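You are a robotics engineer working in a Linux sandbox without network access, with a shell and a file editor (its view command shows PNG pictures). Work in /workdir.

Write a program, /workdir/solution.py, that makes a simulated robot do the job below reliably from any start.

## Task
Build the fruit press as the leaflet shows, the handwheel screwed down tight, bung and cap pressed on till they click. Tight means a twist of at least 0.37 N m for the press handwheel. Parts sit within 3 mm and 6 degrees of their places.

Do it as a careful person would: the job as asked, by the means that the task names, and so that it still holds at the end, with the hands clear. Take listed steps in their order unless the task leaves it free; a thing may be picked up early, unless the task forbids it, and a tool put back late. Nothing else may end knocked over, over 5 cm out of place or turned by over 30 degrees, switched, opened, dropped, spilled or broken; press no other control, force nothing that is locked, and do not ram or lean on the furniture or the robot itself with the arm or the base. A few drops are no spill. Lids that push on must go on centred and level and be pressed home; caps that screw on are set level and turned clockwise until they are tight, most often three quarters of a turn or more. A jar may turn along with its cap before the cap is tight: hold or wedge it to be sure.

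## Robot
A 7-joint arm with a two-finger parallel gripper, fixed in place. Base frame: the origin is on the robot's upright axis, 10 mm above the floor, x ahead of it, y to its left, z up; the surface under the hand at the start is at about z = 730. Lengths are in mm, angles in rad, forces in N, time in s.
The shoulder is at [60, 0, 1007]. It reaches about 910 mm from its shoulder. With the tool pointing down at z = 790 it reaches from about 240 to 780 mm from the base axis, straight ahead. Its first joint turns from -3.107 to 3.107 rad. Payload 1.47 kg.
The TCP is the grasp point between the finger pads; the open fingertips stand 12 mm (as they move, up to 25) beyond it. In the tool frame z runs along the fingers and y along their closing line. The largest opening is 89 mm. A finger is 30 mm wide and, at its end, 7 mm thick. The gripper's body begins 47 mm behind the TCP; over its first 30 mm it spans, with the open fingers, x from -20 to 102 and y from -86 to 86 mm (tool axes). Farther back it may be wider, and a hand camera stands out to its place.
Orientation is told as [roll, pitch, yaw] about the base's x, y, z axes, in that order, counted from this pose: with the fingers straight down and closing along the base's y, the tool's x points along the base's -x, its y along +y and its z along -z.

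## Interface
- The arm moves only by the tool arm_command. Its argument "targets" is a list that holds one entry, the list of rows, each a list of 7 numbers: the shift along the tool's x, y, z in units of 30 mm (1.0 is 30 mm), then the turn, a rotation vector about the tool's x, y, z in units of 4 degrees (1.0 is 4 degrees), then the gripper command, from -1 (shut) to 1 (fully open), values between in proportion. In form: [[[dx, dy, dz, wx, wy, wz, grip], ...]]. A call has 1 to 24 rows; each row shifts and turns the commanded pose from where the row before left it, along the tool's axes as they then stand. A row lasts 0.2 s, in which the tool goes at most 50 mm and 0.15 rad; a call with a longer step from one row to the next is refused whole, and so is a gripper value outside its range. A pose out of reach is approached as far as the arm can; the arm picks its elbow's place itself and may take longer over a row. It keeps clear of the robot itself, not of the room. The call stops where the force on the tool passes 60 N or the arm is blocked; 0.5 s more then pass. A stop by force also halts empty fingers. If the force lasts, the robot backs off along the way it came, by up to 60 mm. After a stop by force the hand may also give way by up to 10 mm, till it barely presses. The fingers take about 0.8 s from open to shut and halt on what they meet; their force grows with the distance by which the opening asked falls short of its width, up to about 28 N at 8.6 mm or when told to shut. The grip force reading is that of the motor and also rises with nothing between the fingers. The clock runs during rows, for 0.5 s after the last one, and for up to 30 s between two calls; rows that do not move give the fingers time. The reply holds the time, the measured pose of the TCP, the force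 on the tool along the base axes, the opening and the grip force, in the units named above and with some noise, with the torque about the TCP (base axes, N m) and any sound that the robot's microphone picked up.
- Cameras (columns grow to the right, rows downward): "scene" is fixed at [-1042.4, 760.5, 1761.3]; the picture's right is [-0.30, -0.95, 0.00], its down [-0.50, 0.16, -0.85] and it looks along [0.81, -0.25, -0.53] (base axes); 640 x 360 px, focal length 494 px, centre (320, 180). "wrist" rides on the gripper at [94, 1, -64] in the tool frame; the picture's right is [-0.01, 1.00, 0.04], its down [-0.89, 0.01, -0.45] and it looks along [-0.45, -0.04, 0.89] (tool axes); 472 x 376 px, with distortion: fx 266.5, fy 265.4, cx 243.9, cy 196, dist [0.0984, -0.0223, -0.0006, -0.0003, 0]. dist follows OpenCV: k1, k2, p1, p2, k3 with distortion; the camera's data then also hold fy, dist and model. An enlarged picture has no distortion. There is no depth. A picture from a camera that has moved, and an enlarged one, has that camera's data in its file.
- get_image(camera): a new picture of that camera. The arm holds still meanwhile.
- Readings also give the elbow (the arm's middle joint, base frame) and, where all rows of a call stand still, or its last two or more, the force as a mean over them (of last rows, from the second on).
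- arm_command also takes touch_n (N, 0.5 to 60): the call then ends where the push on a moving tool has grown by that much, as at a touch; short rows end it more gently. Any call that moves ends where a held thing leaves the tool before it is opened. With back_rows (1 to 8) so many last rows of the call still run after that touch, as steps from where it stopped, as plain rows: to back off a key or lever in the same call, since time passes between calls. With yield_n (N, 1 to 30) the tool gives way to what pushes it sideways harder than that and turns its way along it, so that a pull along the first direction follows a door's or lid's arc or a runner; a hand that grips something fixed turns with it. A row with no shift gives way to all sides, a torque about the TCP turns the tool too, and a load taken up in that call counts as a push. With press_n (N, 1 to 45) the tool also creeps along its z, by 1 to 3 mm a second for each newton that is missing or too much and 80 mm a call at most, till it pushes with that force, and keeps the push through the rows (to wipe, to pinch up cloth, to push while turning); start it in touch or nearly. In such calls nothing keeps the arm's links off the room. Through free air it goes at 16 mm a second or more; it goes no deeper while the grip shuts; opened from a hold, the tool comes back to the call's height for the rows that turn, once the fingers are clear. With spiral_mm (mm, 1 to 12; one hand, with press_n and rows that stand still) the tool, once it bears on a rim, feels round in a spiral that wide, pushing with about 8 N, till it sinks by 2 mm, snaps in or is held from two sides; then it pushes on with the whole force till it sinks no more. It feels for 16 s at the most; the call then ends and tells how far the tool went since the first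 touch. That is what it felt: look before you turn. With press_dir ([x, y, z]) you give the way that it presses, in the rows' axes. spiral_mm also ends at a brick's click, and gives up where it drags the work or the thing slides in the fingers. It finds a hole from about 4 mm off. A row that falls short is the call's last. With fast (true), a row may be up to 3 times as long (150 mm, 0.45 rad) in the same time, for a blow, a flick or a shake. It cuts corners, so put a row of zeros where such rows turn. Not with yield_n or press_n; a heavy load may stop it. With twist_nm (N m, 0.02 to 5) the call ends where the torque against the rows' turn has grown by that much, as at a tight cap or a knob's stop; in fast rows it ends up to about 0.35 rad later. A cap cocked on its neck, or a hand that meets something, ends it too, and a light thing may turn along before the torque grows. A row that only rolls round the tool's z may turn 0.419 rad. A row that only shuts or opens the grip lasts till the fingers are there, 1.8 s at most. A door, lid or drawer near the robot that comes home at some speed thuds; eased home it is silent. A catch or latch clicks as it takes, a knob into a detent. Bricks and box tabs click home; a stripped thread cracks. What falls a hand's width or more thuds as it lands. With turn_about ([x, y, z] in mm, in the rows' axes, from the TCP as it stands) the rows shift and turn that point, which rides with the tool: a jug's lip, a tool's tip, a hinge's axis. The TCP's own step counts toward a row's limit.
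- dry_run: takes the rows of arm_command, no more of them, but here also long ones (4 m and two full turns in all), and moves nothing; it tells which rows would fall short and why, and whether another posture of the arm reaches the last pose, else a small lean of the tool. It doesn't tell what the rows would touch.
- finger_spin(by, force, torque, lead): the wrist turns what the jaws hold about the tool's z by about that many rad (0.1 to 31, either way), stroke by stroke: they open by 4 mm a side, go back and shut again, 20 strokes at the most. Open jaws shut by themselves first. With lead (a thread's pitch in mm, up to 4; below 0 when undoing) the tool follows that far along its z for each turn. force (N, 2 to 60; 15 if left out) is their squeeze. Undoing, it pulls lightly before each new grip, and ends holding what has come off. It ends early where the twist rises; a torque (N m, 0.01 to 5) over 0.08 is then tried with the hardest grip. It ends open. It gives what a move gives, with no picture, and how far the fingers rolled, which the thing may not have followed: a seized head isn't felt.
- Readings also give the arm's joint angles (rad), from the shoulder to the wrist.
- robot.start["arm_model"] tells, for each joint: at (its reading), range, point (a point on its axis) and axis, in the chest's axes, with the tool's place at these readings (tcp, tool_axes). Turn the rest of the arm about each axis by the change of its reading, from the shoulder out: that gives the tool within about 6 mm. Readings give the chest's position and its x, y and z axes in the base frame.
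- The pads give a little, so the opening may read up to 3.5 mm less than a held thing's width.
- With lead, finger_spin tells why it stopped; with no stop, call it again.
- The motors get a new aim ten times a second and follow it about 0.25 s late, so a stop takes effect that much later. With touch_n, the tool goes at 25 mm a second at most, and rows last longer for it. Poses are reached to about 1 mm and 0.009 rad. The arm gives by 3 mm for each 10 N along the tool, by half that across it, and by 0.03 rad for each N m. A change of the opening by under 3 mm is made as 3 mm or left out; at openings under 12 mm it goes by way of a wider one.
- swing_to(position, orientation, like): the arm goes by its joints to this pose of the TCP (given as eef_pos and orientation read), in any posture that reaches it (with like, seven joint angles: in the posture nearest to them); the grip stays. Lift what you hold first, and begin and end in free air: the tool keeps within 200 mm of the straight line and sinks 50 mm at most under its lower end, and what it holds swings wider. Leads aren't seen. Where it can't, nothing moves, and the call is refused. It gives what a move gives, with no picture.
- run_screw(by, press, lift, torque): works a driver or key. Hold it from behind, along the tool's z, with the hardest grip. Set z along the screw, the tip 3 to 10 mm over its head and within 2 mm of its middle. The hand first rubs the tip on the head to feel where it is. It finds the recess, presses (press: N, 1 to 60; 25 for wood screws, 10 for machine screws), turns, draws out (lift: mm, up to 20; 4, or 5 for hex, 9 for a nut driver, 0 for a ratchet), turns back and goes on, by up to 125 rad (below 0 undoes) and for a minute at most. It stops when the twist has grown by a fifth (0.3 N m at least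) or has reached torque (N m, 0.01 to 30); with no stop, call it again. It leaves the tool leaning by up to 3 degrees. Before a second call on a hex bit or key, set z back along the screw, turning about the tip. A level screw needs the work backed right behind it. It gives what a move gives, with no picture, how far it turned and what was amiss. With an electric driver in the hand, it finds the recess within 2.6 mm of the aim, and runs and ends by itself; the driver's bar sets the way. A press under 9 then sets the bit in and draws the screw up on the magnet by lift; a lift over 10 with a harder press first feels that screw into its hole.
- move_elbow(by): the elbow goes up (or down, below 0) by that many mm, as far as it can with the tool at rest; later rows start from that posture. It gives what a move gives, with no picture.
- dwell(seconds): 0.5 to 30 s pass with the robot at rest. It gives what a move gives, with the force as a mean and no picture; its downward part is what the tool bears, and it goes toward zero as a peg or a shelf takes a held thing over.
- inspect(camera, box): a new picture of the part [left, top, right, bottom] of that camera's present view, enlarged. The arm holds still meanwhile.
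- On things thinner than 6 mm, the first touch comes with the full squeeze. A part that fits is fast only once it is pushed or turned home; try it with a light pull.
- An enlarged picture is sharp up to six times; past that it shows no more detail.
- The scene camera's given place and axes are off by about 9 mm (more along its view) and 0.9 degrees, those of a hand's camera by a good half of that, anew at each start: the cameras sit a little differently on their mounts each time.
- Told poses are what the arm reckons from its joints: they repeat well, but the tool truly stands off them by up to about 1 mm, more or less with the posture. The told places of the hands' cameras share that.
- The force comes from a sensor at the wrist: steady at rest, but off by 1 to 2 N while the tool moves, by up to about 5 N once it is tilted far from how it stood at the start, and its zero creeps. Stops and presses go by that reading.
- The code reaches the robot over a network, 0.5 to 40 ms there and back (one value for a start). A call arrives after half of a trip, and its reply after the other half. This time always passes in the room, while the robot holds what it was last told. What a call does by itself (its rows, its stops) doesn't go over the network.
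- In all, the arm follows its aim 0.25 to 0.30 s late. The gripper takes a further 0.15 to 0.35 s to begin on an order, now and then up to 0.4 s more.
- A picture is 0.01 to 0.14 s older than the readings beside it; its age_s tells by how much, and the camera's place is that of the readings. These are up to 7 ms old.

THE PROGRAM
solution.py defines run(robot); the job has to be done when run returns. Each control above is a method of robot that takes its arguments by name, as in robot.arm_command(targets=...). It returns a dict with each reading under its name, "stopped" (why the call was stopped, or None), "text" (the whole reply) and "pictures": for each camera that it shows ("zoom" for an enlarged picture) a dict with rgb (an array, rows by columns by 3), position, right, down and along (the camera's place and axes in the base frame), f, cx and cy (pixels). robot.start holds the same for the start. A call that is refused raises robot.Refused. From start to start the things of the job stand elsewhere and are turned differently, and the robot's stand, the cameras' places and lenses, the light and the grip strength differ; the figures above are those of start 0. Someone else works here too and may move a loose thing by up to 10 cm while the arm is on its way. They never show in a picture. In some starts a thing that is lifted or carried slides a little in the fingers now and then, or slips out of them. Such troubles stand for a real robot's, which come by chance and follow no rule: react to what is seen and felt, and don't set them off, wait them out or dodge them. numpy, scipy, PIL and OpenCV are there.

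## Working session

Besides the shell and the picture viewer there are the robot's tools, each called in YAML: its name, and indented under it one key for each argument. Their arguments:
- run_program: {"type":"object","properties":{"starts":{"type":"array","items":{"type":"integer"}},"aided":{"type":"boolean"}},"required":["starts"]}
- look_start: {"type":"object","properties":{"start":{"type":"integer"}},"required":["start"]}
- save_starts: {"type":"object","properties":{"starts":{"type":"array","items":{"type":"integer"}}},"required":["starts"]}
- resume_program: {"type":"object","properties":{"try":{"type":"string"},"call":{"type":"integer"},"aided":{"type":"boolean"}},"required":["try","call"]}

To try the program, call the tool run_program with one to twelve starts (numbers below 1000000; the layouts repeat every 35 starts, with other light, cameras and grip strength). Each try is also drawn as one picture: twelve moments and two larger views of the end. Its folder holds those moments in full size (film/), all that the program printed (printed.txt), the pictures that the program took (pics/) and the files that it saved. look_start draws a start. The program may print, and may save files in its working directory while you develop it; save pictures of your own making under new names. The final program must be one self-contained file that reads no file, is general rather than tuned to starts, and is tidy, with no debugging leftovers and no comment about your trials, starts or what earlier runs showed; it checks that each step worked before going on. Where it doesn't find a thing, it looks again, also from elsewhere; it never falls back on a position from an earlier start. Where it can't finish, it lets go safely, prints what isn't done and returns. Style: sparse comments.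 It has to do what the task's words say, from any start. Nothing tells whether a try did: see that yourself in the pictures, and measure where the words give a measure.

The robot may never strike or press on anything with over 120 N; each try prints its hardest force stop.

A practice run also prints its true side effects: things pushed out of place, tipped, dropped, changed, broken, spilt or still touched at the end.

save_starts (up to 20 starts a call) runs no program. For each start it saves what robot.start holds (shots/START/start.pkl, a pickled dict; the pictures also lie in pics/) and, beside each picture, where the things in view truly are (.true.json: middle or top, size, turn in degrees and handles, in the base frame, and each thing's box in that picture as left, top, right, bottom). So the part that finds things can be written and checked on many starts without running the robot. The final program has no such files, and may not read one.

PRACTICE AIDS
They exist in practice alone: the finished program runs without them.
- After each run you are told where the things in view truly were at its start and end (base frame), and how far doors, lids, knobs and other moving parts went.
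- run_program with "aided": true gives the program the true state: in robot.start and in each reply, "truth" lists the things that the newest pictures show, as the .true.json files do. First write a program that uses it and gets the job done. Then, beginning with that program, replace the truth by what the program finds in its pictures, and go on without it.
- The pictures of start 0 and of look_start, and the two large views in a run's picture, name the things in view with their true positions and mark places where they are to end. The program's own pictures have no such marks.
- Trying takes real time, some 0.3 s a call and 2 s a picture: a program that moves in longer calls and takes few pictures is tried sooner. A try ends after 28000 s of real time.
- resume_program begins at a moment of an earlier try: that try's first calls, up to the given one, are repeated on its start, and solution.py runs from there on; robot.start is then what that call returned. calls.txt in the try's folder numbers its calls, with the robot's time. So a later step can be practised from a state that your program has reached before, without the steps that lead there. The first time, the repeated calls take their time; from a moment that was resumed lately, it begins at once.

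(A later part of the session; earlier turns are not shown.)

```bash
cd /workdir; sed -n 720,1250p solution.py
```

```text
    def tint(self, colour, width, share):
        """From 1 - share to 1, how far patches up to that width stand out toward a colour."""
        kernel = np.ones((int(width / self.pitch),) * 2, np.uint8)
        image = blur(self.level(12)[..., 2:] @ colour, 3 / self.pitch)
        ground = cv2.morphologyEx(image, cv2.MORPH_OPEN, kernel)
        usual = np.median([np.median(view.packed[::8, ::8] @ colour) for view in self.views]) / TONE_STEPS
        excess = image - ground - (ground - usual - 0.4).clip(0)
        return 1 - share + share * blur(excess, width / self.pitch / 14).clip(0, 1) ** 2

    def correlate(self, image, points, weights):
        cells = points[:, :2] / self.pitch
        half = int(abs(cells).max()) + 2
        x, y = (cells.round().astype(int) + half).T
        result = []
        for channel, weight in zip(cv2.split(image), weights):
            kernel = np.zeros((2 * half + 1,) * 2, np.float32)
            np.add.at(kernel, (y, x), weight)
            result.append(cv2.filter2D(channel, -1, kernel, borderType=cv2.BORDER_CONSTANT))
        return result

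    def match(self, points, along):
        """For each cell, how well an outline round the origin fits when shifted there."""
        doubled = 2 * np.arctan2(along[:, 0], -along[:, 1])
        heights, score = 3 * (points[:, 2] / 3).round(), 0
        for z in np.unique(heights):
            here = heights == z
            if here.mean() > 0.04:
                weights = np.cos(doubled[here]), np.sin(doubled[here])
                score = score + sum(self.correlate(self.level(z)[..., :2], points[here], weights))
        return score / len(points)

    def candidates(self, model, yaws, count, weight=1.0):
        """The best places and their scores for a thing that rests as the model does."""
        points, along = model.outline(1e4 * UP, self.pitch)
        best, best_yaw = np.zeros(self.grid.shape[:2]), 0
        for yaw in yaws:
            score = self.match(points @ yawed(-yaw), along @ yawed(-yaw)) * weight
            best, best_yaw = np.maximum(best, score), np.where(score > best, yaw, best_yaw)
        found = []
        for _ in range(count):
            _, score, _, (x, y) = cv2.minMaxLoc(best)
            found.append((score, model.copy(Pose(self.grid[y, x], yawed(best_yaw[y, x])) @ model.pose)))
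            cv2.circle(best, (x, y), int(15 / self.pitch), 0, -1)
        return found


def edge_profiles(thing, view, reach, others):
    """Colour steps across the thing's outline, and how shift, turn and growth move that outline."""
    spacing = 0.7 if thing.kind == "stave" else np.clip(thing.radius / 30, 1, 2.5)
    points, along = thing.outline(view.camera.p, spacing, others)
    rays = unit(points - view.camera.p)
    across = unit(np.cross(rays, along))
    line = points[:, None] + np.linspace(-1.2, 1.2, 49)[:, None] * reach * across[:, None]
    if not len(points):
        return np.zeros((0, 41)), np.zeros((0, 7))
    tones, usable = zip(*[view.sample(line + step * along[:, None]) for step in (-0.8, -0.4, 0, 0.4, 0.8)])
    tone = cv2.GaussianBlur(np.mean(tones, 0), (7, 1), 1.2)
    lag = int(np.clip(round(10 / reach), 1, 4))
    steps = np.linalg.norm(np.roll(tone, lag, 1) - np.roll(tone, -lag, 1), axis=2)[:, 4:-4]
    arm = points - thing.pose.p
    motion = np.c_[across, np.cross(arm, across), (arm * across).sum(1)]
    keep = np.all(usable, axis=(0, 2))
    return steps[keep], motion[keep]


def fit(thing, views, freedom, reaches=(4, 2, 1.5), others=()):
    """Moves thing onto its edges in the views, and returns the share of its outline that shows.

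    The rows of freedom are likely changes: shift, turn about the thing's origin and growth.
    """
    views = [view for view in views if view.sample(thing.at(thing.frame)[None])[1].mean() > 0.1]
    if not views:
        return 0.0
    done, support = np.zeros(len(freedom)), 0.0
    random = np.random.default_rng(0)
    for reach in reaches:
        steps, motion = map(np.vstack, zip(*[edge_profiles(thing, view, reach, others) for view in views]))
        if len(steps) < 12:
            return 0.0
        slope, rows, pitch = motion @ freedom.T, np.arange(len(steps)), reach / 20
        merit = steps / (steps.max(1, keepdims=True) + 0.08)
        merit = np.pad(merit - merit.mean(1, keepdims=True), ((0, 0), (1, 1)))
        spread = np.linalg.cholesky(np.linalg.inv(slope.T @ slope / len(slope) * (4 / reach) ** 2 + np.eye(len(done))))
        some, x = rows[::len(rows) // 700 + 1], np.zeros(len(done))
        for scale in (1, 0.5, 0.2):
            trials = np.vstack([x, x + scale * random.normal(size=(500, len(x))) @ spread.T])
            cells = (slope[some] @ trials.T / pitch + 21.5).clip(0, 42).astype(int)
            x = trials[np.argmax(merit[some[:, None], cells].mean(0) - 0.002 * ((trials + done) ** 2).sum(1))]
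        left, middle, right = steps[:, :-2], steps[:, 1:-1], steps[:, 2:]
        places = pitch * (np.arange(-19, 20) + (right - left) / np.maximum(4 * middle - 2 * (left + right), 1e-6))
        strength = 2 * middle / (middle.max(1, keepdims=True) + middle + 0.1)
        peaks = ((middle > left) & (middle >= right)) * strength
        for _ in range(6):
            near = peaks / (1 + ((places - (slope @ x)[:, None]) / (0.3 * reach)) ** 2) ** 2
            pick = near.argmax(1)
            weighted = slope.T * near[rows, pick] * 200 / len(rows)
            x = np.linalg.solve(weighted @ slope + np.eye(len(x)), weighted @ places[rows, pick] - done)
        change, done, support = x @ freedom, done + x, near[rows, pick].mean()
        thing.pose = Pose(thing.pose.p + change[:3], turn(change[3:6]) @ thing.pose.R)
        thing.size *= 1 + change[6]
    return support


def freedom(level=0.0, height=0.0, tilt=0.0, yaw=0.0, growth=0.0):
    rows = np.diag([level, level, height, tilt, tilt, yaw, growth])
    return rows[rows.any(1)]


class Clues:
    """The edges in some views, sorted into eight directions, for finding a part in any pose."""

    def __init__(self, views, known, table):
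        self.views, self.known, self.table, self.maps = views, known, table, []
        for view in views:
            cosine, sine = edge_directions(np.float32(view.packed) / TONE_STEPS)
            self.maps.append(np.float32([(cosine * c + sine * s).clip(0) ** 2 * view.clear
                                         for c, s, _ in heading(np.arange(8) * np.pi / 4)]))

    def rub_out_known(self):
        for view, maps in zip(self.views, self.maps):
            explained = np.zeros(maps.shape, np.uint8)
            for thing in self.known:
                direction, y, x = self.cells(view, *self.in_camera(thing, view))
                explained[(direction + [[-1], [0], [1]]) % 8, y, x] = 1
            maps *= [1 - cv2.dilate(mask, None, iterations=2) for mask in explained]

    def in_camera(self, thing, view):
        points, along = thing.outline(view.camera.p, 2.0, [other for other in self.known if other is not thing])
        return (view.camera.inv() @ points).T, (along @ view.camera.R).T

    @staticmethod
    def cells(view, points, along):
        """Direction, row and column of edges that are given by their coordinates in the camera's frame."""
        u, v = points[:2] / points[2].clip(1)
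        direction = np.arctan2(along[0] - u * along[2], v * along[2] - along[1]) * (8 / np.pi) + 8.5
        x, y = ((w * view.f + float(middle + 0.5)).clip(0, size - 1).astype(np.int32)
                for w, middle, size in zip((u, v), view.centre, view.clear.shape[::-1]))
        return direction.astype(np.int32) & 7, y, x

    def spread(self, pixels):
        """The maps with each edge felt that far off, less what is usual thereabouts."""
        result = [maps.copy() for maps in self.maps]
        for maps in result:
            for image, _ in itertools.product(maps, range(pixels)):
                np.maximum(image, cv2.dilate(image, None) * 0.5 ** (1 / pixels), out=image)
            maps -= 0.6 * blur(maps.mean(0), 6)
        return result

    def score(self, thing):
        """How much of a thing's outline shows."""
        values, whole = [], 0
        for view, maps in zip(self.views, self.spread(1)):
            direction, y, x = self.cells(view, *self.in_camera(thing, view))
            values += list(maps[direction, y, x][view.clear[y, x] > 0])
            whole += len(thing.outline(view.camera.p, 2.0)[0])
        return sum(values) / max(len(values), 0.6 * whole)

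    def scores(self, model, middles, axes, spread):
        """Rough scores of many poses at once."""
        directions, outlines = outline_bank(model.kind)
        total = 0
        for view, maps in zip(self.views, spread):
            nearest = (np.einsum("ni,nij->nj", np.float32(view.camera.p - middles), axes) @ directions.T).argmax(1)
            points, along = np.split((np.float32(view.camera.R.T) @ axes @ outlines[nearest]).transpose(1, 0, 2), 2, 2)
            points = points * float(model.size) + np.float32(view.camera.inv() @ middles).T[..., None]
            total += maps[self.cells(view, points, along)].mean(1)
        lowest = middles[:, 2] + (axes[:, 2] @ model.probes.T).min(1)
        return total / len(self.views) - 0.02 * (self.table - 2 - lowest).clip(0)

    def search(self, model, middles, axes):
        """Breeds the best of many poses, and returns the thing at a few distinct ones."""
        random = np.random.default_rng(0)
        for pixels, kept in ((6, 1000), (5, 400), (4, 200), (3, 100), (2, 50), (2, 25), (1, 4)):
            spread = self.spread(pixels)
            order = np.argsort(-np.concatenate([self.scores(model, middles[k:k + 2000], axes[k:k + 2000], spread)
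                                                for k in range(0, len(axes), 2000)]))
            niches = np.c_[middles / 6, axes[:, :, 2] * 3], middles / 40
            best = np.concatenate([order[np.sort(np.unique(cells[order].round(), axis=0, return_index=True)[1])[:count]]
                                   for cells, count in zip(niches, (kept, kept // 4 + 2))])
            if pixels == 1:
                origin = Pose(-model.size * model.bounds.middle)
                return [model.copy(Pose(middles[k], np.float64(axes[k])) @ origin) for k in set(best)]
            parents = np.repeat(best, 30000 // len(best))
            steps = random.normal(size=(2, len(parents), 3)) * random.uniform(0, pixels, (len(parents), 1))
            middles = middles[parents] + steps[0] * [1, 1, 2]
            axes = np.float32(Rotation.from_rotvec(steps[1] * 2 / model.radius).as_matrix()) @ axes[parents]


def strew(model, rests, centre, radius, relief, count=300000):
    """Middles and axes of random poses on the relief, many of them as the thing likes to rest."""
    random = np.random.default_rng(0)
    tilts = Rotation.from_rotvec(random.normal(size=(count, 3)) * random.choice([0, 0, 0.2, 0.5, 2], (count, 1)))
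    yaws = Rotation.from_rotvec(random.uniform(0, 2 * np.pi, (count, 1)) * UP)
    axes = np.float32((tilts * yaws).as_matrix() @ random.choice(rests, count))
    middles = centre + heading(random.uniform(0, 2 * np.pi, count)) * radius * random.random((count, 1)) ** 0.7
    for k in range(0, count, 5000):
        points = model.probes @ axes[k:k + 5000].transpose(0, 2, 1) + middles[k:k + 5000, None]
        middles[k:k + 5000, 2] += (relief.at(points) - points[..., 2]).max(1) - 1
    return middles, axes


@functools.lru_cache(None)
def outline_bank(kind):
    """Directions of sight, and for each a few points of the outline about the thing's middle, then their directions."""
    model, directions, outlines = Thing(kind, Pose(), 1.0), unit(Box(-np.ones(3), np.ones(3)).surface(0.3)), []
    for direction in directions:
        points, along = model.outline(model.middle + 350 * direction, 2.0)
        picks = (fractions(31, 1)[:, 0] * len(points)).astype(int)
        outlines.append(np.vstack([points[picks] - model.middle, along[picks]]).T)
    return np.float32(directions), np.float32(outlines)


# The colour by which a part stands out from the table, how wide that patch is at most, and how much it counts.
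TINTS = {"pressing plate": ((8, -3, -5), 120, 0.4), "block": ((10, -5, -5), 65, 0.4),
         "thrust ring": ((3, 0, -3), 50, 0.5), "handwheel": ((-0.4,) * 3, 70, 1), "bung": ((-0.35,) * 3, 45, 1),
         "drain grid": ((-0.8,) * 3, 22, 0.8), "cap": ((1.6, -1.6, 0), 36, 0.8)}
VIVID = ("bung", "cap", "handwheel", "thrust ring")
SYMMETRY = {"full rack": 2, "stave": 2, "handwheel": 6}
EITHER_WAY_UP = ("stave", "block", "thrust ring", "handwheel")
UPRIGHT, INVERTED = np.eye(3), turn([0, np.pi, 0])
LYING, ON_EDGE = turn([0, np.pi / 2, 0]), turn([np.pi / 2, 0, 0])
RESTS = {"bung": [LYING, UPRIGHT], "cap": [UPRIGHT, LYING, INVERTED], "stave": [LYING, ON_EDGE, UPRIGHT],
         "block": [UPRIGHT, LYING], "thrust ring": [UPRIGHT, LYING]}


class Relief:
    """The heights of everything on the table, grown by a margin."""

    def __init__(self, things, table, margin):
        maps = [thing.heights() for thing in things]
        corners = np.vstack([[0, 0]] + [[corner - 1, corner + patch.shape[::-1] + 1] for corner, patch in maps])
        self.low, self.high = corners.min(0), corners.max(0) + 1
        self.heights = np.full((self.high - self.low)[::-1], table + 1, np.float32)
        kernel = cv2.getStructuringElement(cv2.MORPH_ELLIPSE, (2 * abs(margin) + 1,) * 2)
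        grow = cv2.dilate if margin > 0 else cv2.erode
        for corner, patch in maps:
            x, y = corner - self.low
            window = self.heights[y:y + patch.shape[0], x:x + patch.shape[1]]
            np.maximum(window, grow(patch, kernel) + margin, out=window)

    def at(self, points):
        cells = points[..., :2].round().astype(int).clip(self.low, self.high - 1) - self.low
        return self.heights[cells[..., 1], cells[..., 0]]

    def overlap(self, points):
        """How far the points have to rise to be clear."""
        return (self.at(points) - points[:, 2]).max()


class Bench:
    """What is known to be on the table."""

    def __init__(self):
        self.table, self.size, self.things = 740.0, 1.0, []
        self.base = self.extent = self.table_tone = None

    def find_base(self, views, near):
        edges = EdgeMap(views, near - 140, near + 140, self.table)
        close = apart(edges.grid, near) < 25
        sizes = np.arange(0.88, 1.12, 0.01)
        scores = [edges.candidates(Thing("base", Pose(), size), [0], 1, close)[0][0] for size in sizes]
        model = Thing("base", Pose(), sizes[np.argmax(scores)])
        score, base = edges.candidates(model, np.arange(0, 360, 2) * DEG, 1, close)[0]
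        if score < 0.25:
            raise Trouble("the base was not found")
        fit(base, views, freedom(level=2, height=0.2, yaw=0.03, growth=0.01))
        return base

    def move_base(self, change):
        """Moves the base, and what is on it."""
        for thing in [thing for thing in self.things if apart(thing.pose.p, self.base.pose.p) < 100 * self.size]:
            thing.pose = change @ thing.pose

    def all(self, kind):
        return [thing for thing in self.things if thing.kind == kind]

    def mark_extent(self, things):
        """The table surely reaches as far as the things that stand on it."""
        self.extent = cv2.convexHull(np.float32(np.vstack([thing.at(thing.frame)[:, :2] for thing in things])))

    def relief(self, margin, without=()):
        return Relief([thing for thing in self.things if thing not in without], self.table, margin)

    def room(self, grid, without):
        """How far each point of a level grid is from the nearest thing."""
        free = self.relief(1, without).at(grid) < self.table + 2
        return cv2.distanceTransform(np.uint8(free), cv2.DIST_L2, 5) * apart(grid[0, 0], grid[0, 1])

    def find_leaflet(self, views):
        """By its foot: a long step from wood to white behind the base."""
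        centre = self.base.pose.p
        edges = EdgeMap(views, centre - 560, centre + 560, self.table, 3.0)
        white = edges.level(0)[..., 2:] @ np.float32([-0.5, 0, 1.5])
        seen = cv2.erode(np.float32(white > 1), np.ones((7, 7)))
        strip = np.array([[0, y, 0] for y in range(-189, 190, 3)])
        best = -np.inf, None, None
        for yaw in azimuth(centre) + np.arange(-55, 56) * DEG:
            ahead, aside, _ = np.moveaxis((edges.grid - centre) @ yawed(yaw), 2, 0)
            taps = np.array([-7, -4, 4, 7])
            step = edges.correlate(white, taps[:, None] * heading(yaw), [np.sign(taps)])[0].clip(-1, 1) * seen
            line = edges.correlate(step, strip @ yawed(-yaw), [1 / len(strip)])[0]
            _, score, _, (x, y) = cv2.minMaxLoc(line * (abs(ahead - 215) < 110) * (abs(aside) < 200))
            if score > best[0]:
                best = score, Pose(edges.grid[y, x], yawed(yaw)), np.where(seen, step / score - 0.4, 0.01)
        _, pose, evidence = best
        along = np.arange(-300, 301, 3)
        cells = (pose @ (along[:, None] * [0, 1, 0]) - edges.grid[0, 0])[:, :2] / 3
        x, y = cells.round().astype(int).clip(0, len(seen) - 2).T
        total, widths = np.cumsum(evidence[y, x]), along[:, None] - along
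        spans = np.where(abs(widths - 420) < 45, total[:, None] - total, -np.inf)
        last, first = along[list(np.unravel_index(spans.argmax(), spans.shape))]
        self.things.append(Thing("leaflet", pose @ Pose([0, (first + last) / 2, 0]), (last - first + 16) / 480))

    def spot(self, kind, edges, rest, without=()):
        """A score and the likeliest place for such a thing, where no other is known to be."""
        model = Thing(kind, Pose(R=rest), self.size)
        model.pose += -np.r_[model.middle[:2], model.lowest]
        narrow, wide = np.sort(np.ptp(model.at(model.frame)[:, :2], axis=0))
        weight = (self.room(edges.grid, without) > 0.42 * narrow) & (abs(apart(edges.grid, SHOULDER) - 580) < 370)
        if kind in TINTS:
            weight = weight * edges.tint(*TINTS[kind])
        span = 2 * np.pi / (1 if model.lying else SYMMETRY.get(kind, 360))
        found = []
        for score, thing in edges.candidates(model, np.arange(0, span, min(0.26, 16 / wide)), 6, weight):
            for twin in [thing] + model.lying * [thing.end_for_end()]:
                found.append((score * fit(twin, edges.views, freedom(level=3, yaw=0.1)), twin))
        return max(found, key=lambda entry: entry[0])

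    def identify(self, thing, views, centre, radius, hints):
        """A score and the likeliest pose for a part near a centre, and the loose things there that are gone."""
        clues = Clues(views, [other for other in self.things if other is not thing], self.table)
        gone = [other for other in clues.known if apart(other.middle, centre) < 0.7 * radius and other.radius < 80
                and other.lowest < self.table + 3 and clues.score(other) < 0.12]
        clues.known = [other for other in clues.known if other not in gone]
        clues.rub_out_known()
        overhanging = [hoop for hoop in self.all("hoop") if hoop.lowest > self.table + 50]
        ground = self.relief(0, [thing, *gone, *overhanging, *self.all("leaflet")])
        middles, axes = strew(thing, RESTS.get(thing.kind, [UPRIGHT]), centre, radius, ground)
        if thing.kind in VIVID:
            points = (middles + 0.7 * thing.bounds.half[0] * axes[:, :, 0]).reshape(500, -1, 3)
            votes = sum(usable * self.tinted(thing, tone) for tone, usable in (view.sample(points) for view in views))
            likely = np.argsort(-votes.ravel())[:max(5000, np.sum(votes > 1))]
            middles, axes = middles[likely], axes[likely]
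        found = clues.search(thing, middles, axes)
        found += [thing.copy(hint) for hint in hints]
        for seen in found:
            fit(seen, views, freedom(2, 2, 2 / seen.radius, 2 / seen.radius), (4, 2, 1.5), clues.known)
        scores = [clues.score(seen) * (0.6 if self.off_colour(seen, views) else 1) for seen in found]
        return max(scores), found[np.argmax(scores)], gone

    def tinted(self, thing, tone):
        return (tone - self.table_tone) @ TINTS[thing.kind][0] > 0.5

    def off_colour(self, thing, views):
        tone = usual_tone(views, thing.middle + 0.7 * thing.probes @ thing.pose.R.T)
        return thing.kind in VIVID and not self.tinted(thing, tone)

    def settled(self, seen, views, others):
        """The part squared up where it rests flat, with the plainest of the poses that look alike."""
        if seen.kind in EITHER_WAY_UP and seen.pose.tilt > np.pi / 2:
            seen = seen.turned_to(seen.pose.R @ INVERTED)
        if seen.kind not in SYMMETRY:
            seen = seen.turned_to(yawed(np.arctan2(*seen.pose.R[1::-1, 2])) @ turn([0, seen.pose.tilt, 0]))
        for rest, side in itertools.product(RESTS.get(seen.kind, [UPRIGHT]), (-1, 1)):
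            slope = swing(side * seen.pose.R @ rest[2], UP)
            if np.linalg.norm(slope) < 2.4 / min(seen.radius, 50):
                seen = seen.turned_to(turn(slope) @ seen.pose.R)
                on_table = seen.lowest < self.table + 3
                seen.pose += UP * (self.table - seen.lowest) * on_table
                fit(seen, views, freedom(level=1, height=1 - on_table, yaw=0.03), (2, 1.5), others)
        seen.pose += UP * max(0, self.table - seen.lowest)
        lifts = (lift for lift in np.arange(0, 5, 0.5) if gap(others, seen.at(seen.frame) + lift * UP) > -0.5)
        seen.pose += UP * next(lifts, 0)
        return seen


BALL = unit(Box([-1, -1, -1], [1, 1, 0]).surface(0.3))


class Mover:
    """Takes the hand from place to place, clear of what is on the table."""

    def __init__(self, robot):
        self.arm = Arm(robot)
        self.camera = HandCamera(self.arm)
        self.bench = Bench()
        self.held, self.hold = None, None
        housing = self.camera.mount @ Box([-25, -22, -26], [25, 22, 4]).surface(8)
        bracket = np.linspace([30, 0, -118], self.camera.mount @ [0, 0, -20], 8)[:, None] + CORNERS * [8, 6, 8]
        self.camera_cloud = np.vstack([housing, *bracket])

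    def cloud(self, pose, *openings):
        """Points on the hand, its camera, the wrist and the near end of the forearm."""
        wrist, posture = wrist_centre(pose), upright_posture(pose)
        elbow = SHOULDER + 298 * yawed(posture[0]) @ turn([0, posture[1] + 0.177, 0]) @ UP
        joints = np.vstack([np.linspace(pose @ [0, 0, -247], wrist, 3), np.linspace(wrist, elbow, 8)[1:4]])
        hand = np.vstack([self.camera_cloud] + [hand_cloud(round(opening)) for opening in openings])
        return np.vstack([pose @ hand, *(joints[:, None] + 58 * BALL)])

    def straight_path(self, goal):
        a, b = to_arm_coordinates(self.arm.aim), to_arm_coordinates(goal)
        d = b - a
        steps = max(np.hypot(d[0] * max(a[1], b[1]), d[1]) / 30, np.linalg.norm([d[0] + d[3], d[4], d[5]]) / 0.125)
        return np.linspace(a, b, 3 * int(steps) + 4)

    def can_reach(self, goal):
        return self.arm.can_follow([within_reach(c) for c in self.straight_path(goal + 60 * UP)[3::3]] + [goal])

    def route(self, goal, openings):
        """Poses from above here to above the goal, as low as is safe."""
        path, relief = self.straight_path(goal), self.bench.relief(12, [self.held])
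        for _ in range(2):
            for c in path:
                pose = within_reach(c)
                c[2] += max(0, relief.overlap(np.vstack([self.cloud(pose, *openings), pose @ self.load()])))
        z = maximum_filter1d(path[:, 2], 7)
        path[:, 2] = np.minimum(np.maximum.accumulate(z), np.maximum.accumulate(z[::-1])[::-1])
        return [within_reach(c) for c in path[::3]]

    def rise(self, height):
        arm = self.arm
        if height > 2:
            arm.follow([within_reach(to_arm_coordinates(arm.aim + UP * height * k / 3)) for k in (1, 2, 3)], 18)

    def load(self):
        return self.hold @ (self.held.size * self.held.frame) if self.held else np.zeros((0, 3))

    def untwist(self):
        """Straightens the arm's posture, well above everything since the tool sways meanwhile."""
        arm, bench = self.arm, self.bench
        points = np.vstack([self.cloud(arm.aim, arm.width), arm.aim @ self.load()])
        with contextlib.suppress(OutOfReach):
            self.rise(50 + max(bench.relief(18, [self.held]).overlap(points), bench.table + 200 - points[:, 2].min()))
            if arm.straighten():
                return
        self.unwind()

    def unwind(self):
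        """Goes to the neutral posture in short swings, by a way that keeps the hand clear."""
        arm, relief = self.arm, self.bench.relief(18, [self.held])
        hand = np.vstack([self.camera_cloud, hand_cloud(round(arm.width)), self.load()])
        first, last = np.array(arm.reply["joint angles"]), upright_posture(self.neutral())
        allowed = np.maximum(relief.overlap(arm.pose_at(first) @ hand) - 3 * np.arange(49), -50)
        limits = np.transpose(arm.robot.start["arm_model"]["range"]) + [[0.1], [-0.1]]
        for detour in np.random.default_rng(0).normal(size=(400, 7)) * np.linspace(0, 0.8, 400)[:, None]:
            via = ((first + last) / 2 + detour).clip(*limits)
            path = np.vstack([np.linspace(first, via, 25), np.linspace(via, last, 25)[1:]])
            clouds = (arm.pose_at(angles) @ hand for angles in path)
            if all(relief.overlap(cloud) <= most and apart(cloud, SHOULDER).min() > 140
                   for cloud, most in zip(clouds, allowed)):
                if all(arm.swing_to(arm.pose_at(angles), angles) for angles in path[4::4]):
                    return
                break
        raise OutOfReach("the arm cannot unwind")

    def neutral(self):
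        angle = azimuth(self.arm.aim.p)
        return Pose(polar(angle, 450, self.bench.table + 340) + self.load()[:, 2].max(initial=0) * UP, hand_axes(angle))

    def go_neutral(self):
        """Takes up a plain posture high over the table."""
        self.untwist()
        self.go(self.neutral())
        self.arm.straighten()

    def go(self, goal, opening=None):
        """Rises, crosses and comes down to the goal."""
        arm = self.arm
        if abs(arm.reply["joint angles"][2]) > 1.2 or abs(arm.reply["joint angles"][4]) > 2:
            self.untwist()
        for tries_left in (2, 1, 0):
            poses = self.route(goal, [arm.width] if opening is None else np.linspace(arm.width, opening, 3))
            try:
                self.rise(poses[0].p[2] - arm.aim.p[2])
                if opening is not None:
                    arm.grip = opening / 44.5 - 1
                arm.follow(poses[1:], 34)
                break
            except OutOfReach:
                if not tries_left:
                    raise
                self.untwist()
        if apart(poses[-1].p, arm.aim.p) > 3:
            arm.follow(poses[-1:], 16)
        if np.linalg.norm(poses[-1].p - goal.p) > 0.3:
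            arm.follow([goal], 16)

    def standpoints(self, target, distance, angles):
        """Goes to one viewpoint after another, leaving out those that are out of reach."""
        relief = self.bench.relief(12, [self.held])
        for roll, slant in angles:
            pose = within_reach(to_arm_coordinates(self.camera.standpoint(target, distance, roll, slant)))
            pose += UP * max(0, relief.overlap(self.cloud(pose, 89)))
            if not self.can_reach(pose):
                self.go_neutral()
                if not self.can_reach(pose):
                    continue
            self.go(pose, 89)
            yield pose

    def size_up_base(self):
        """Finds the base from the fixed camera, or else by a sweep of the hand camera."""
        rim = self.bench.table + 45
        self.arm.follow([self.arm.aim + UP * max(0, rim + 325 - self.arm.aim.p[2])])
        self.arm.straighten()
        scene = View(self.arm.robot.get_image(camera="scene")["pictures"]["scene"], Pose())
        try:
            return self.survey(reddest_disc([scene], rim))
        except Trouble:
            self.go_neutral()
            return self.survey(reddest_disc(self.scan(0.0, 80 * DEG), rim))

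    def survey(self, centre):
        """Calibrates the hand camera on the table round the base, and returns views of the whole table."""
        bench, camera = self.bench, self.camera
        behind = Pose(centre * [1, 1, 0] + bench.table * UP, yawed(azimuth(centre))) @ Pose([110, 0, 0])
        bench.things = [Thing("leaflet", behind, 1.1)]
        wide, close = [], []
        angles = [(2.2, 0), (1.1, 0.35), (0, 0), (0, 0.3), (-1.1, 0.35), (-2.2, 0), (-1.5, -0.35)]
        for _ in self.standpoints(centre, 380, angles):
            wide.append(camera.take())
            close.append(camera.zoom(centre, 130))
        tiles = self.scan(azimuth(centre), 65 * DEG)
        error = 0.0
        for doubt in (20, 0.001):
            camera.correction, bench.table = calibrate(wide + tiles, centre, bench.table + error, doubt)
            for view in close:
                view.camera = view.told @ camera.correction
            bench.base = bench.find_base(close, reddest_disc(wide, bench.table + 45))
            bench.size, bench.things = bench.base.size, [bench.base]
            bench.find_leaflet(wide + tiles)
```

```bash
cd /workdir; sed -n 1250,1670p solution.py
```

```text
            bench.find_leaflet(wide + tiles)
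            error = self.feel_rim()
            if abs(error) < 0.8:
                break
        bench.table_tone = usual_tone(tiles, bench.base.at(135 * heading(np.arange(0, 360, 3) * DEG)))
        return tiles

    def feel_rim(self):
        """How much higher the tray's rim is by touch than it looks."""
        arm, base = self.arm, self.bench.base
        yaw = azimuth(base.pose.p) - np.pi / 2
        pose = Pose(base.at([0, 0, RIM]) + 103.6 * base.size * heading(yaw) + fingertip(0) * UP, hand_axes(yaw))
        self.go(pose + 150 * UP, 0)
        arm.follow([pose + 70 * UP], 16)
        touched = not arm.feel(-58 * UP, 4) and arm.feel(-18 * UP, 2.5, 1)
        error = arm.pose.p[2] - pose.p[2]
        self.rise(150)
        return error if touched and abs(error) < 6 else 0.0

    def scan(self, middle, half_angle):
        tiles = []
        left, right = np.clip([middle + half_angle, middle - half_angle], -2.1, 1.8)
        for angle in np.linspace(left, right, int((left - right) / 0.22) + 1):
            pose = Pose(polar(angle + 0.12, 560, self.bench.table + 400), hand_axes(angle + 0.12 - np.pi / 2, 0.2))
            try:
                self.go(pose, 89)
            except OutOfReach:
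                continue
            tiles += [self.camera.take((0, 0, 0.55, 0.55)), self.camera.take((0.45, 0, 1, 0.55))]
        return tiles


Grasp = collections.namedtuple("Grasp", "tool width opening cost doubt", defaults=[2.5])

# For upright parts: the width between the pads, the height of the fingertips, and the hand's leans in degrees.
GRIPS = {
    "bung": (20.5, 20, (0,)), "drain grid": (23.6, 7.5, (38,)), "pressing plate": (34.8, 43, (35, 41)),
    "block": (51.4, 6, (35, 43, 50)), "thrust ring": (34, 2, (0, 30, 45)), "handwheel": (50.1, 4, (0,)),
    "cap": (21.3, 6, (0,)), "stave": (10, 77, (25,)), "hoop": (15.3, 14.5, (0,)),
}
SHOWS = 0.3
FAR_LEANS = (0, 20, 35, 45, 52)


def pinch(point, yaw, lean, width, inset=12.0):
    """The tool pose that has point on the fingertips' edge, near its low corner."""
    axes = hand_axes(yaw, lean)
    return Pose(point - axes @ [-inset * np.clip(lean / 0.43, -1, 1), 0, fingertip(width)], axes)


def grasps(thing, leans=None):
    """Ways to take an upright part, with the tool's pose in the part's frame."""
    width, height, own_leans = GRIPS[thing.kind]
    width, height = width * thing.size, height * thing.size
    yaws = np.linspace(0, 2 * np.pi, SYMMETRY.get(thing.kind, 24), endpoint=False)
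    for (rank, lean), yaw in itertools.product(enumerate(leans or own_leans), yaws):
        if thing.kind == "stave":
            tools = [pinch(height * UP, yaw + np.pi / 2, lean * DEG, width, 0)]
        elif thing.kind == "hoop":
            wall = 61.2 * thing.size * heading(yaw + np.pi / 2)
            tools = [pinch(height * UP + side * wall, yaw, lean * DEG, width) for side in (-1, 1)]
        else:
            tools = [pinch(height * UP, yaw, lean * DEG, width)]
        for tool, slack in itertools.product(tools, (14, 7)):
            yield Grasp(tool + UP * max(0, 2 - lowest_tip(tool, width)), width, width + slack, rank + 7 / slack)


def lying_grasps(thing):
    """Ways to take a stave or a plain round part however it lies: across it, or by its ends."""
    x, y, axis = thing.pose.R.T
    stave, on_end = thing.kind == "stave", abs(axis[2]) > 0.9
    half, floor = thing.bounds.half * thing.size, thing.lowest + 2
    core = np.arange(0, 2 * half[2], 0.5)[:, None] * UP
    core = core[thing.distance(thing.pose @ (core + [0, half[1], 0])) < 0.4]
    leans = (57, 45, -33, 0, 30, 15, 6)
    shifts = np.arange(-4 if thing.kind in EITHER_WAY_UP or on_end else 1, 5) / 5 * max(half[2], 14)
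    if stave:
        ways = [(x, half[0], leans, shifts, 0), (y, half[1], leans, shifts, 0)]
    elif on_end:
        ways = [(turn(k * 30 * DEG * axis) @ y, half[1], leans[:4], shifts, 0) for k in range(6)]
    else:
        y = unit(np.cross(UP, axis))
        ways = [(y, half[1], leans, shifts, 0), (axis, half[2], leans, [0], 3)]
        ways += [(turn(bank * DEG * axis) @ y, half[1], [0], shifts, 2) for bank in (-10, -3, 3, 10)]
    for (across, reach, leans, shifts, cost), side in itertools.product(ways, (-1, 1)):
        yaw, width = np.arctan2(-side * across[0], side * across[1]), 2 * reach
        banked = turn(np.arcsin(np.clip(side * across[2], -0.99, 0.99)) * heading(yaw))
        below = min(np.min(half / np.maximum(abs(banked[:, 2] @ thing.pose.R), 0.01)), half[1])
        for lean, shift, depth, slack in itertools.product(leans, shifts, (below - 2, below / 3), (14, 7)):
            point = thing.middle + shift * (heading(yaw) if on_end and not stave else axis)
            tool = Pose(point, banked) @ pinch(-depth * UP, yaw, lean * DEG, width, 15)
            tool += banked[:, 2] * max(0, floor - lowest_tip(tool, width + slack)) / banked[2, 2]
            tool = thing.pose.inv() @ tool
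            aside, _, ahead = (tool.inv() @ core).T
            covered = 0.5 * np.sum((abs(aside) < 15) & (abs(ahead - fingertip(width) + 20) < 20))
            if covered > 5:
                yield Grasp(tool, width, width + slack, cost + 25 / covered + 7 / slack + abs(shift) / 15)


def rough_grasp(thing, body, point, yaw, lean, bank):
    """The pinch with a fingertip's corner at point, or None where it would not hold the points of the body."""
    tool = Pose(point, turn(bank * heading(yaw))) @ pinch(0 * UP, yaw, lean, 25, 15)
    x, y, z = (tool.inv() @ body).T
    inside = np.minimum(15 - abs(x), fingertip(25) - z)
    touched = np.flatnonzero((inside > 1.5) & (z > -10))
    if len(touched) < 20 or np.ptp(y[inside > -2]) > min(np.ptp(y[touched]) + 1, 70) or np.ptp(y[touched]) < 5:
        return None
    low, high = y[touched].min(), y[touched].max()
    a, b = (np.c_[x, z, inside][touched[abs(y[touched] - end) < 0.7]].mean(0) for end in (low, high))
    skew, bite = apart(a, b) / (high - low), min(a[2], b[2])
    if skew > 0.7:
        return None
    tool = tool @ Pose([0, (low + high) / 2, fingertip(25) - fingertip(high - low)])
    return Grasp(thing.pose.inv() @ tool, high - low, high - low + 5, 6 * skew + 6 / bite, 25)


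def rough_grasps(thing, relief, count=8000):
    """Any pinches that would hold, bred toward those with room; the part may turn in these."""
    random = np.random.default_rng(0)
    body = thing.at(thing.bounds.middle + thing.bounds.half * random.uniform(-1, 1, (3000, 3)))
    edges = [thing.at(solid.edges(UP, 1.0)[:, :3]) for solid in thing.solids]
    body = np.vstack([body[thing.distance(body) < 0], *edges])
    trials = np.c_[random.choice(body, count), random.uniform([0, -0.6, -0.7], [2 * np.pi, 1, 0.7], (count, 3))]
    steps = np.array([3, 3, 3, 0.15, 0.15, 0.15])
    if thing.kind == "stave" and thing.lying:
        trials[:, 3], steps[3] = np.arctan2(*thing.pose.R[1::-1, 2]) + np.pi * (np.arange(count) % 2), 0
    for spread in (1, 0.6, 0.3, 0.15, 0):
        niches = collections.defaultdict(list)
        for trial in trials:
            grasp = rough_grasp(thing, body, trial[:3], *trial[3:])
            if grasp:
                cloud = thing.pose @ grasp.tool @ hand_cloud(round(grasp.opening))
                crowding = (relief.at(cloud) - cloud[:, 2]).clip(0, 5).sum()
                niches[trial[3] // 0.8, trial[4] > 0].append((crowding + grasp.cost, trial, grasp))
        best = [entry for niche in niches.values() for entry in sorted(niche, key=lambda entry: entry[0])[:4]]
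        yield from (grasp for _, _, grasp in best)
        trials = [trial + spread * steps * random.normal(size=6) for _, trial, _ in best * 40]


def approach(tool):
    """The way up from a tool pose that keeps the fingers beside what lies between them."""
    return unit(UP - tool.R[:, 1] * tool.R[2, 1])


def lowest_tip(tool, opening):
    return (tool @ (CORNERS * [15, opening / 2 + 7, 0] + fingertip(opening) * UP))[:, 2].min()


def turned(pose, count):
    return [pose @ Pose(R=yawed(2 * np.pi * k / count)) for k in range(count)]


class Handler(Mover):
    """Picks parts up and puts them down."""

    def graded_reliefs(self, without, least=0):
        """Reliefs with ever smaller margins, each with the cost of coming that close."""
        grades = (0, 8), (1, 4), (3, 2), (8, 0), (14, -1)
        return [(cost, self.bench.relief(margin, without)) for cost, margin in grades if margin >= least]

    def awkwardness(self, pose, openings, reliefs):
        """A cost for working at this pose; infinite where the hand cannot be."""
        bank = abs(pose.R[2, 1])
        if pose.R[2, 2] > -0.42 or bank > 0.75 or not in_reach(pose):
            return np.inf
        cloud = self.cloud(pose, *openings)
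        if bank > 0.2:
            cloud = np.vstack([cloud, cloud + 26 * approach(pose)])
        tight = next((cost for cost, relief in reliefs if relief.overlap(cloud) <= 0), np.inf)
        straight_wrist = 3 * np.clip(0.5 - upright_posture(pose)[5], 0, 0.6)
        strain = max(0, abs(stretch(pose) - 430) - 185) / 15
        return tight + straight_wrist + strain + 4 * bank + 0.2 * to_arm_coordinates(pose)[3] ** 2

    def ranked(self, thing, options, margin=0):
        """The grasps that have room, with their costs, best first; those like one that has missed cost more."""
        around, result = self.graded_reliefs([thing], margin), []
        for grasp in options:
            pose = thing.pose @ grasp.tool
            misses = sum(np.abs(pose @ (20 * CORNERS) - missed @ (20 * CORNERS)).max() < 15 for missed in thing.missed)
            cost = grasp.cost + 4 * misses + self.awkwardness(pose, (grasp.width, grasp.opening), around)
            result.append((cost, grasp))
        return sorted((entry for entry in result if entry[0] < np.inf), key=lambda entry: entry[0])

    def plan(self, thing, options, goals, ignore=()):
        """The best of the ranked grasps that can bring thing to one of the goals, and that goal; or None."""
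        there, plans = self.graded_reliefs([thing, *ignore]), []
        for cost, grasp in options:
            if len({id(plan[1]) for plan in plans}) > 5:
                break
            for goal in goals:
                total = cost + self.awkwardness(goal @ grasp.tool, (grasp.width, grasp.width + 7), there)
                if total < np.inf:
                    plans.append((total, grasp, goal))
        refused = set()
        for total, grasp, goal in sorted(plans, key=lambda plan: plan[0]):
            if len(refused) > 8 or refused & {id(grasp), id(goal)}:
                continue
            if not self.can_reach(thing.pose @ grasp.tool):
                refused.add(id(grasp))
            elif not self.can_reach(goal @ grasp.tool):
                refused.add(id(goal))
            else:
                return grasp, goal
        return None

    def others(self, thing, within=200):
        return [other for other in self.bench.things
                if other is not thing and apart(other.middle, thing.middle) < within]

    def check_place(self, thing):
        """Refines where a part is from a close look, just before it is gripped."""
        view = self.camera.zoom(thing.middle, thing.radius + 12)
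        seen, twin, others = thing.copy(), thing.end_for_end(), self.others(thing)
        turns = thing.kind in SYMMETRY or thing.lying
        loose = freedom(level=2, height=0.6, yaw=0.08 * turns, tilt=0.015 * (thing.kind == "stave"), growth=0.01)
        support = fit(seen, [view], loose, (7, 3, 1.5), others)
        if support < 0.36 and not thing.confirmed:
            raise Missing(f"the {thing.kind} does not show where it was")
        if support < 0.25:
            return
        if thing.kind == "bung" and thing.lying and fit(twin, [view], loose, (7, 3, 1.5), others) > support + 0.03:
            thing.pose = thing.end_for_end().pose
            raise Trouble(f"the {thing.kind} lies the other way round")
        thing.pose = Pose(thing.pose.p, seen.pose.R)
        thing.pose += (seen.middle - thing.middle) * [1, 1, 0]

    def look_round(self, target, distance, radius, slant):
        angles = [(np.pi / 2, -slant), (0, slant), (0, 0), (0, -slant), (-np.pi / 2, -slant)]
        views = [self.camera.zoom(target, radius) for _ in self.standpoints(target, distance, angles)]
        if len(views) < 2:
            raise OutOfReach("the camera cannot get there")
        for view, leaflet in itertools.product(views, self.bench.all("leaflet")):
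            view.hide(leaflet.at(leaflet.frame))
        return views

    def likely_places(self, thing, near):
        """Where to look for a part: where it was lost, where a sweep shows its like, then all round."""
        bench = self.bench
        yield near
        edges = self.table_edges(self.scan(azimuth(bench.base.pose.p), 80 * DEG))
        found = [bench.spot(thing.kind, edges, rest, [thing]) for rest in RESTS.get(thing.kind, [UPRIGHT])]
        yield max(found, key=lambda entry: entry[0])[1].middle
        for place in near + 260 * heading(np.arange(6) * np.pi / 3):
            if cv2.pointPolygonTest(bench.extent, place[:2], True) > -100:
                yield place

    def look_for(self, thing, near, hints=(), neighbours=True):
        """Finds a part again that was moved or has fallen, and any that it has knocked away."""
        bench = self.bench
        for place in self.likely_places(thing, near):
            with contextlib.suppress(OutOfReach):
                place = np.r_[place[:2], bench.table + 20]
                views = self.look_round(place, 330, 180, 0.3)
                score, seen, gone = bench.identify(thing, views, place, 190, [thing.pose, *hints])
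                if score > 0.7 * SHOWS:
                    views = self.look_round(seen.middle, 240, 70 + seen.radius, 0.45)
                    score, seen, _ = bench.identify(thing, views, seen.middle, 20, [seen.pose])
                if score > SHOWS:
                    break
        else:
            raise Lost(f"the {thing.kind} cannot be found")
        thing.confirmed = apart(seen.middle, thing.middle) < 4
        thing.pose = seen.pose
        thing.pose = bench.settled(seen, views, self.others(thing)).pose
        for other in gone * neighbours:
            self.look_for(other, other.middle, neighbours=False)

    def table_edges(self, tiles):
        angles = azimuth(self.bench.base.pose.p) + np.linspace(-1.3, 1.3, 9)
        reach = np.array([polar(angle, radius, 0) for angle in angles for radius in (200, 950)])
        return EdgeMap(tiles, reach.min(0), reach.max(0), self.bench.table, 2.0)

    def take(self, thing, grasp):
        arm, pose = self.arm, thing.pose @ grasp.tool
        clear = (np.ptp(thing.at(thing.frame)[:, 2]).clip(0, 22) + 4) * approach(pose)
        self.go(pose + clear + 22 * UP, grasp.opening)
        self.check_place(thing)
        pose = thing.pose @ grasp.tool
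        thing.missed.append(pose)
        arm.follow([pose + clear], 12)
        if arm.feel(-clear, 5) and arm.pose.p[2] > pose.p[2] + 2:
            raise Missing(f"the fingers met something beside the {thing.kind}")
        arm.jaws(0)
        if abs(arm.width + 1 - grasp.width) > grasp.doubt + 1 or arm.width < 4:
            arm.jaws(grasp.opening)
            raise Missing(f"the fingers did not close on the {thing.kind}")
        thing.missed.clear()
        self.held, self.hold = thing, grasp.tool.inv() + (arm.pose.inv() @ pose.p) * [1, 0, 1]
        self.work_free()

    def work_free(self):
        """Draws the held part out from under whatever overhangs it."""
        arm, others, relief = self.arm, self.others(self.held), self.bench.relief(1, [self.held])
        pivot, load = arm.aim @ [0, 0, 20], self.load()
        overhead = lambda pose: gap(others, pose @ load + np.arange(8, 70, 5)[:, None, None] * UP)
        if self.held.pose.tilt < 0.05 and self.held.lowest > self.bench.table + 3 or overhead(arm.aim) > -1:
            return
        moves = np.random.default_rng(0).uniform([-70, -70, 2, -40], [70, 70, 15, 40], (3000, 4))
        for move in sorted(moves, key=np.linalg.norm):
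            path = [Pose(pivot + share * move[:3] + 2 * UP, yawed(share * move[3] / 45)) @ Pose(-pivot) @ arm.aim
                    for share in (0.25, 0.5, 0.75, 1)]
            if overhead(path[-1]) > 3 and all(gap(others, pose @ load) > -0.5 and in_reach(pose)
                                              and relief.overlap(self.cloud(pose, arm.width)) <= 0 for pose in path):
                return arm.follow(path, 4)

    def check_hold(self):
        """Measures how the held part sits in the fingers."""
        thing, tool = self.held, self.arm.pose
        thing.pose = tool @ self.hold
        view = self.camera.zoom(thing.middle, thing.radius + 15)
        x, y, z = tool.R.T
        lever, stave = thing.pose.p - tool @ [0, 0, 18], thing.kind == "stave"
        pivot, sag = 0.04 if stave else 0.004, 0.03 if thing.kind == "hoop" else 0.003
        loose = np.array([np.r_[shift + np.cross(spin, lever), spin, 0] for shift, spin in (
            (x, 0 * x), (z, 0 * x), (0 * x, pivot * y), (0.3 * y, 0 * x), (0 * x, sag * x), (0 * x, 0.003 * z))])
        loose, fits = np.vstack([loose, freedom(growth=0.01)]), []
        for slide in (0,) if stave else (0, 4, 8):
            seen = thing.copy(thing.pose + -slide * UP)
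            support = fit(seen, [view], loose, (6 if stave else 4, 2.5, 1.5), self.others(thing))
            fits.append((support - 0.08 * bool(slide), seen))
        seen = max(fits, key=lambda entry: entry[0])[1]
        thing.pose = seen.pose
        self.hold = tool.inv() @ seen.pose

    def let_go(self, pose, slack=8):
        self.held.pose, self.held = pose, None
        self.arm.jaws(self.arm.width + slack)
        self.arm.follow([self.arm.aim + 12 * UP], 4)
        with contextlib.suppress(OutOfReach):
            self.rise(self.bench.relief(12).overlap(self.cloud(self.arm.aim, self.arm.width)))

    def clear_spots(self, thing):
        """Roomy places on the table, well within reach."""
        bench = self.bench
        grid = level_grid(bench.base.pose.p - 600, bench.base.pose.p + 600, 5, bench.table)
        room = bench.room(grid, [thing]).ravel() - thing.bounds.half[:2].max()
        grid = grid.reshape(-1, 3)
        inside = np.array([cv2.pointPolygonTest(bench.extent, p[:2], True) for p in grid])
        awkward = abs(apart(grid, SHOULDER) - 530)
        merit = room.clip(None, 75) + 0.4 * inside.clip(None, 70) - 0.2 * awkward - 0.04 * apart(grid, thing.middle)
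        merit[(room < 12) | (awkward > 165) | (inside < 20)] = -np.inf
        while merit.max() > -np.inf:
            spot = grid[merit.argmax()]
            merit[apart(grid, spot) < 70] = -np.inf
            yield spot

    def set_down(self, goal):
        self.go(goal @ self.hold.inv() + 22 * UP)
        self.check_hold()
        self.arm.follow([goal @ self.hold.inv() + 18 * UP], 8)
        if not self.arm.feel(-36 * UP, 3, 1.5):
            raise Trouble(f"the {self.held.kind} did not meet the table")
        inverted = goal.tilt > 3 and self.held.kind in EITHER_WAY_UP
        self.let_go(self.held.copy(goal).turned_to(goal.R @ INVERTED).pose if inverted else goal)

    def put_aside(self):
        """Puts the held part on a clear patch of the table."""
        reliefs, spots = self.graded_reliefs([self.held]), itertools.islice(self.clear_spots(self.held), 3)
        goals = [goal for spot in spots for way in (self.stands, self.handy_lies) for goal in way(self.held, spot)]
        costs = [self.awkwardness(goal @ self.hold.inv() + 3 * UP, [self.arm.width + 8], reliefs) + 5 * goal.tilt
                 for goal in goals]
        if min(costs, default=np.inf) == np.inf:
            raise Trouble(f"there is no room to put the {self.held.kind} down")
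        self.set_down(goals[np.argmin(costs)])

    def rearrange(self, thing):
        """Stands a part up, or brings it to where it is easier to take; tells whether the outcome is certain."""
        squat = thing.kind not in ("bung", "stave")
        if not thing.lying or thing.kind not in RESTS:
            if self.move(thing, self.ranked(thing, grasps(thing, FAR_LEANS)), [self.stands]):
                return True
        if thing.kind in RESTS:
            ways = [self.stands, *[self.tipped_stands] * squat, self.handy_lies]
            askew = thing.kind == "stave" and abs(thing.pose.R[2, 2]) > 0.01
            if self.move(thing, self.ranked(thing, lying_grasps(thing)), ways[::-1] if askew else ways):
                return thing.kind == "bung"
        ways = [self.stands, self.tipped_stands] * squat + [self.handy_lies, self.present_lies]
        if not self.move(thing, self.ranked(thing, rough_grasps(thing, self.bench.relief(2, [thing])), -1), ways):
            raise OutOfReach(f"the hand cannot get at the {thing.kind}")
        return False

    def move(self, thing, options, ways):
        """Brings a part to a clear spot in the first of the ways that can be done."""
        spots = itertools.islice(self.clear_spots(thing), 6 * bool(options))
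        for way, spot in itertools.product(ways, spots):
            plan = self.plan(thing, options, way(thing, spot))
            if plan:
                self.take(thing, plan[0])
                self.set_down(plan[1])
                return True
        return False

    def rested(self, thing, spot, axes):
        twin = thing.copy(Pose(R=axes))
        return twin.pose + (spot - np.r_[twin.middle[:2], twin.lowest])

    def stands(self, thing, spot):
        ends = [UPRIGHT] + [INVERTED] * (thing.kind in EITHER_WAY_UP)
        return [goal for end in ends for goal in turned(self.rested(thing, spot, end), 12)]

    def tipped_stands(self, thing, spot):
        """Ways for a squat part to touch down on its rim and settle upright, or on its side if it is upside down."""
        tilt = 108 * DEG if thing.pose.tilt > 2.5 else 0.62 * np.arctan2(*thing.bounds.half[1:])
        rests = [self.rested(thing, spot, place.R @ turn([0, tilt, 0])) for place in turned(Pose(), 8)]
        return [goal for rest in rests for goal in turned(rest, 12)]

    def present_lies(self, thing, spot):
        return [self.rested(thing, spot, place.R @ thing.pose.R) for place in turned(Pose(), 12)]

    def handy_lies(self, thing, spot):
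        """Ways for a part to lie at a spot with room for the hand to stand it up."""
        reliefs, lies = [(0, self.bench.relief(2, [thing]))], []
        for rest, yaw in itertools.product(RESTS.get(thing.kind, []), np.arange(16) * np.pi / 8):
            twin = thing.copy(self.rested(thing, spot, yawed(yaw) @ rest))
            if twin.lying and any(self.awkwardness(twin.pose @ grasp.tool + 2 * UP, [grasp.opening], reliefs) < 3
                                  for grasp in lying_grasps(twin) if grasp.tool.R[2, 2] < -0.8):
                lies += turned(twin.pose, SYMMETRY.get(thing.kind, 12))
        return lies

    def fetch(self, thing, goals, ignore=()):
        """Takes a part so that it can go to one of the goals, and returns that goal."""
```

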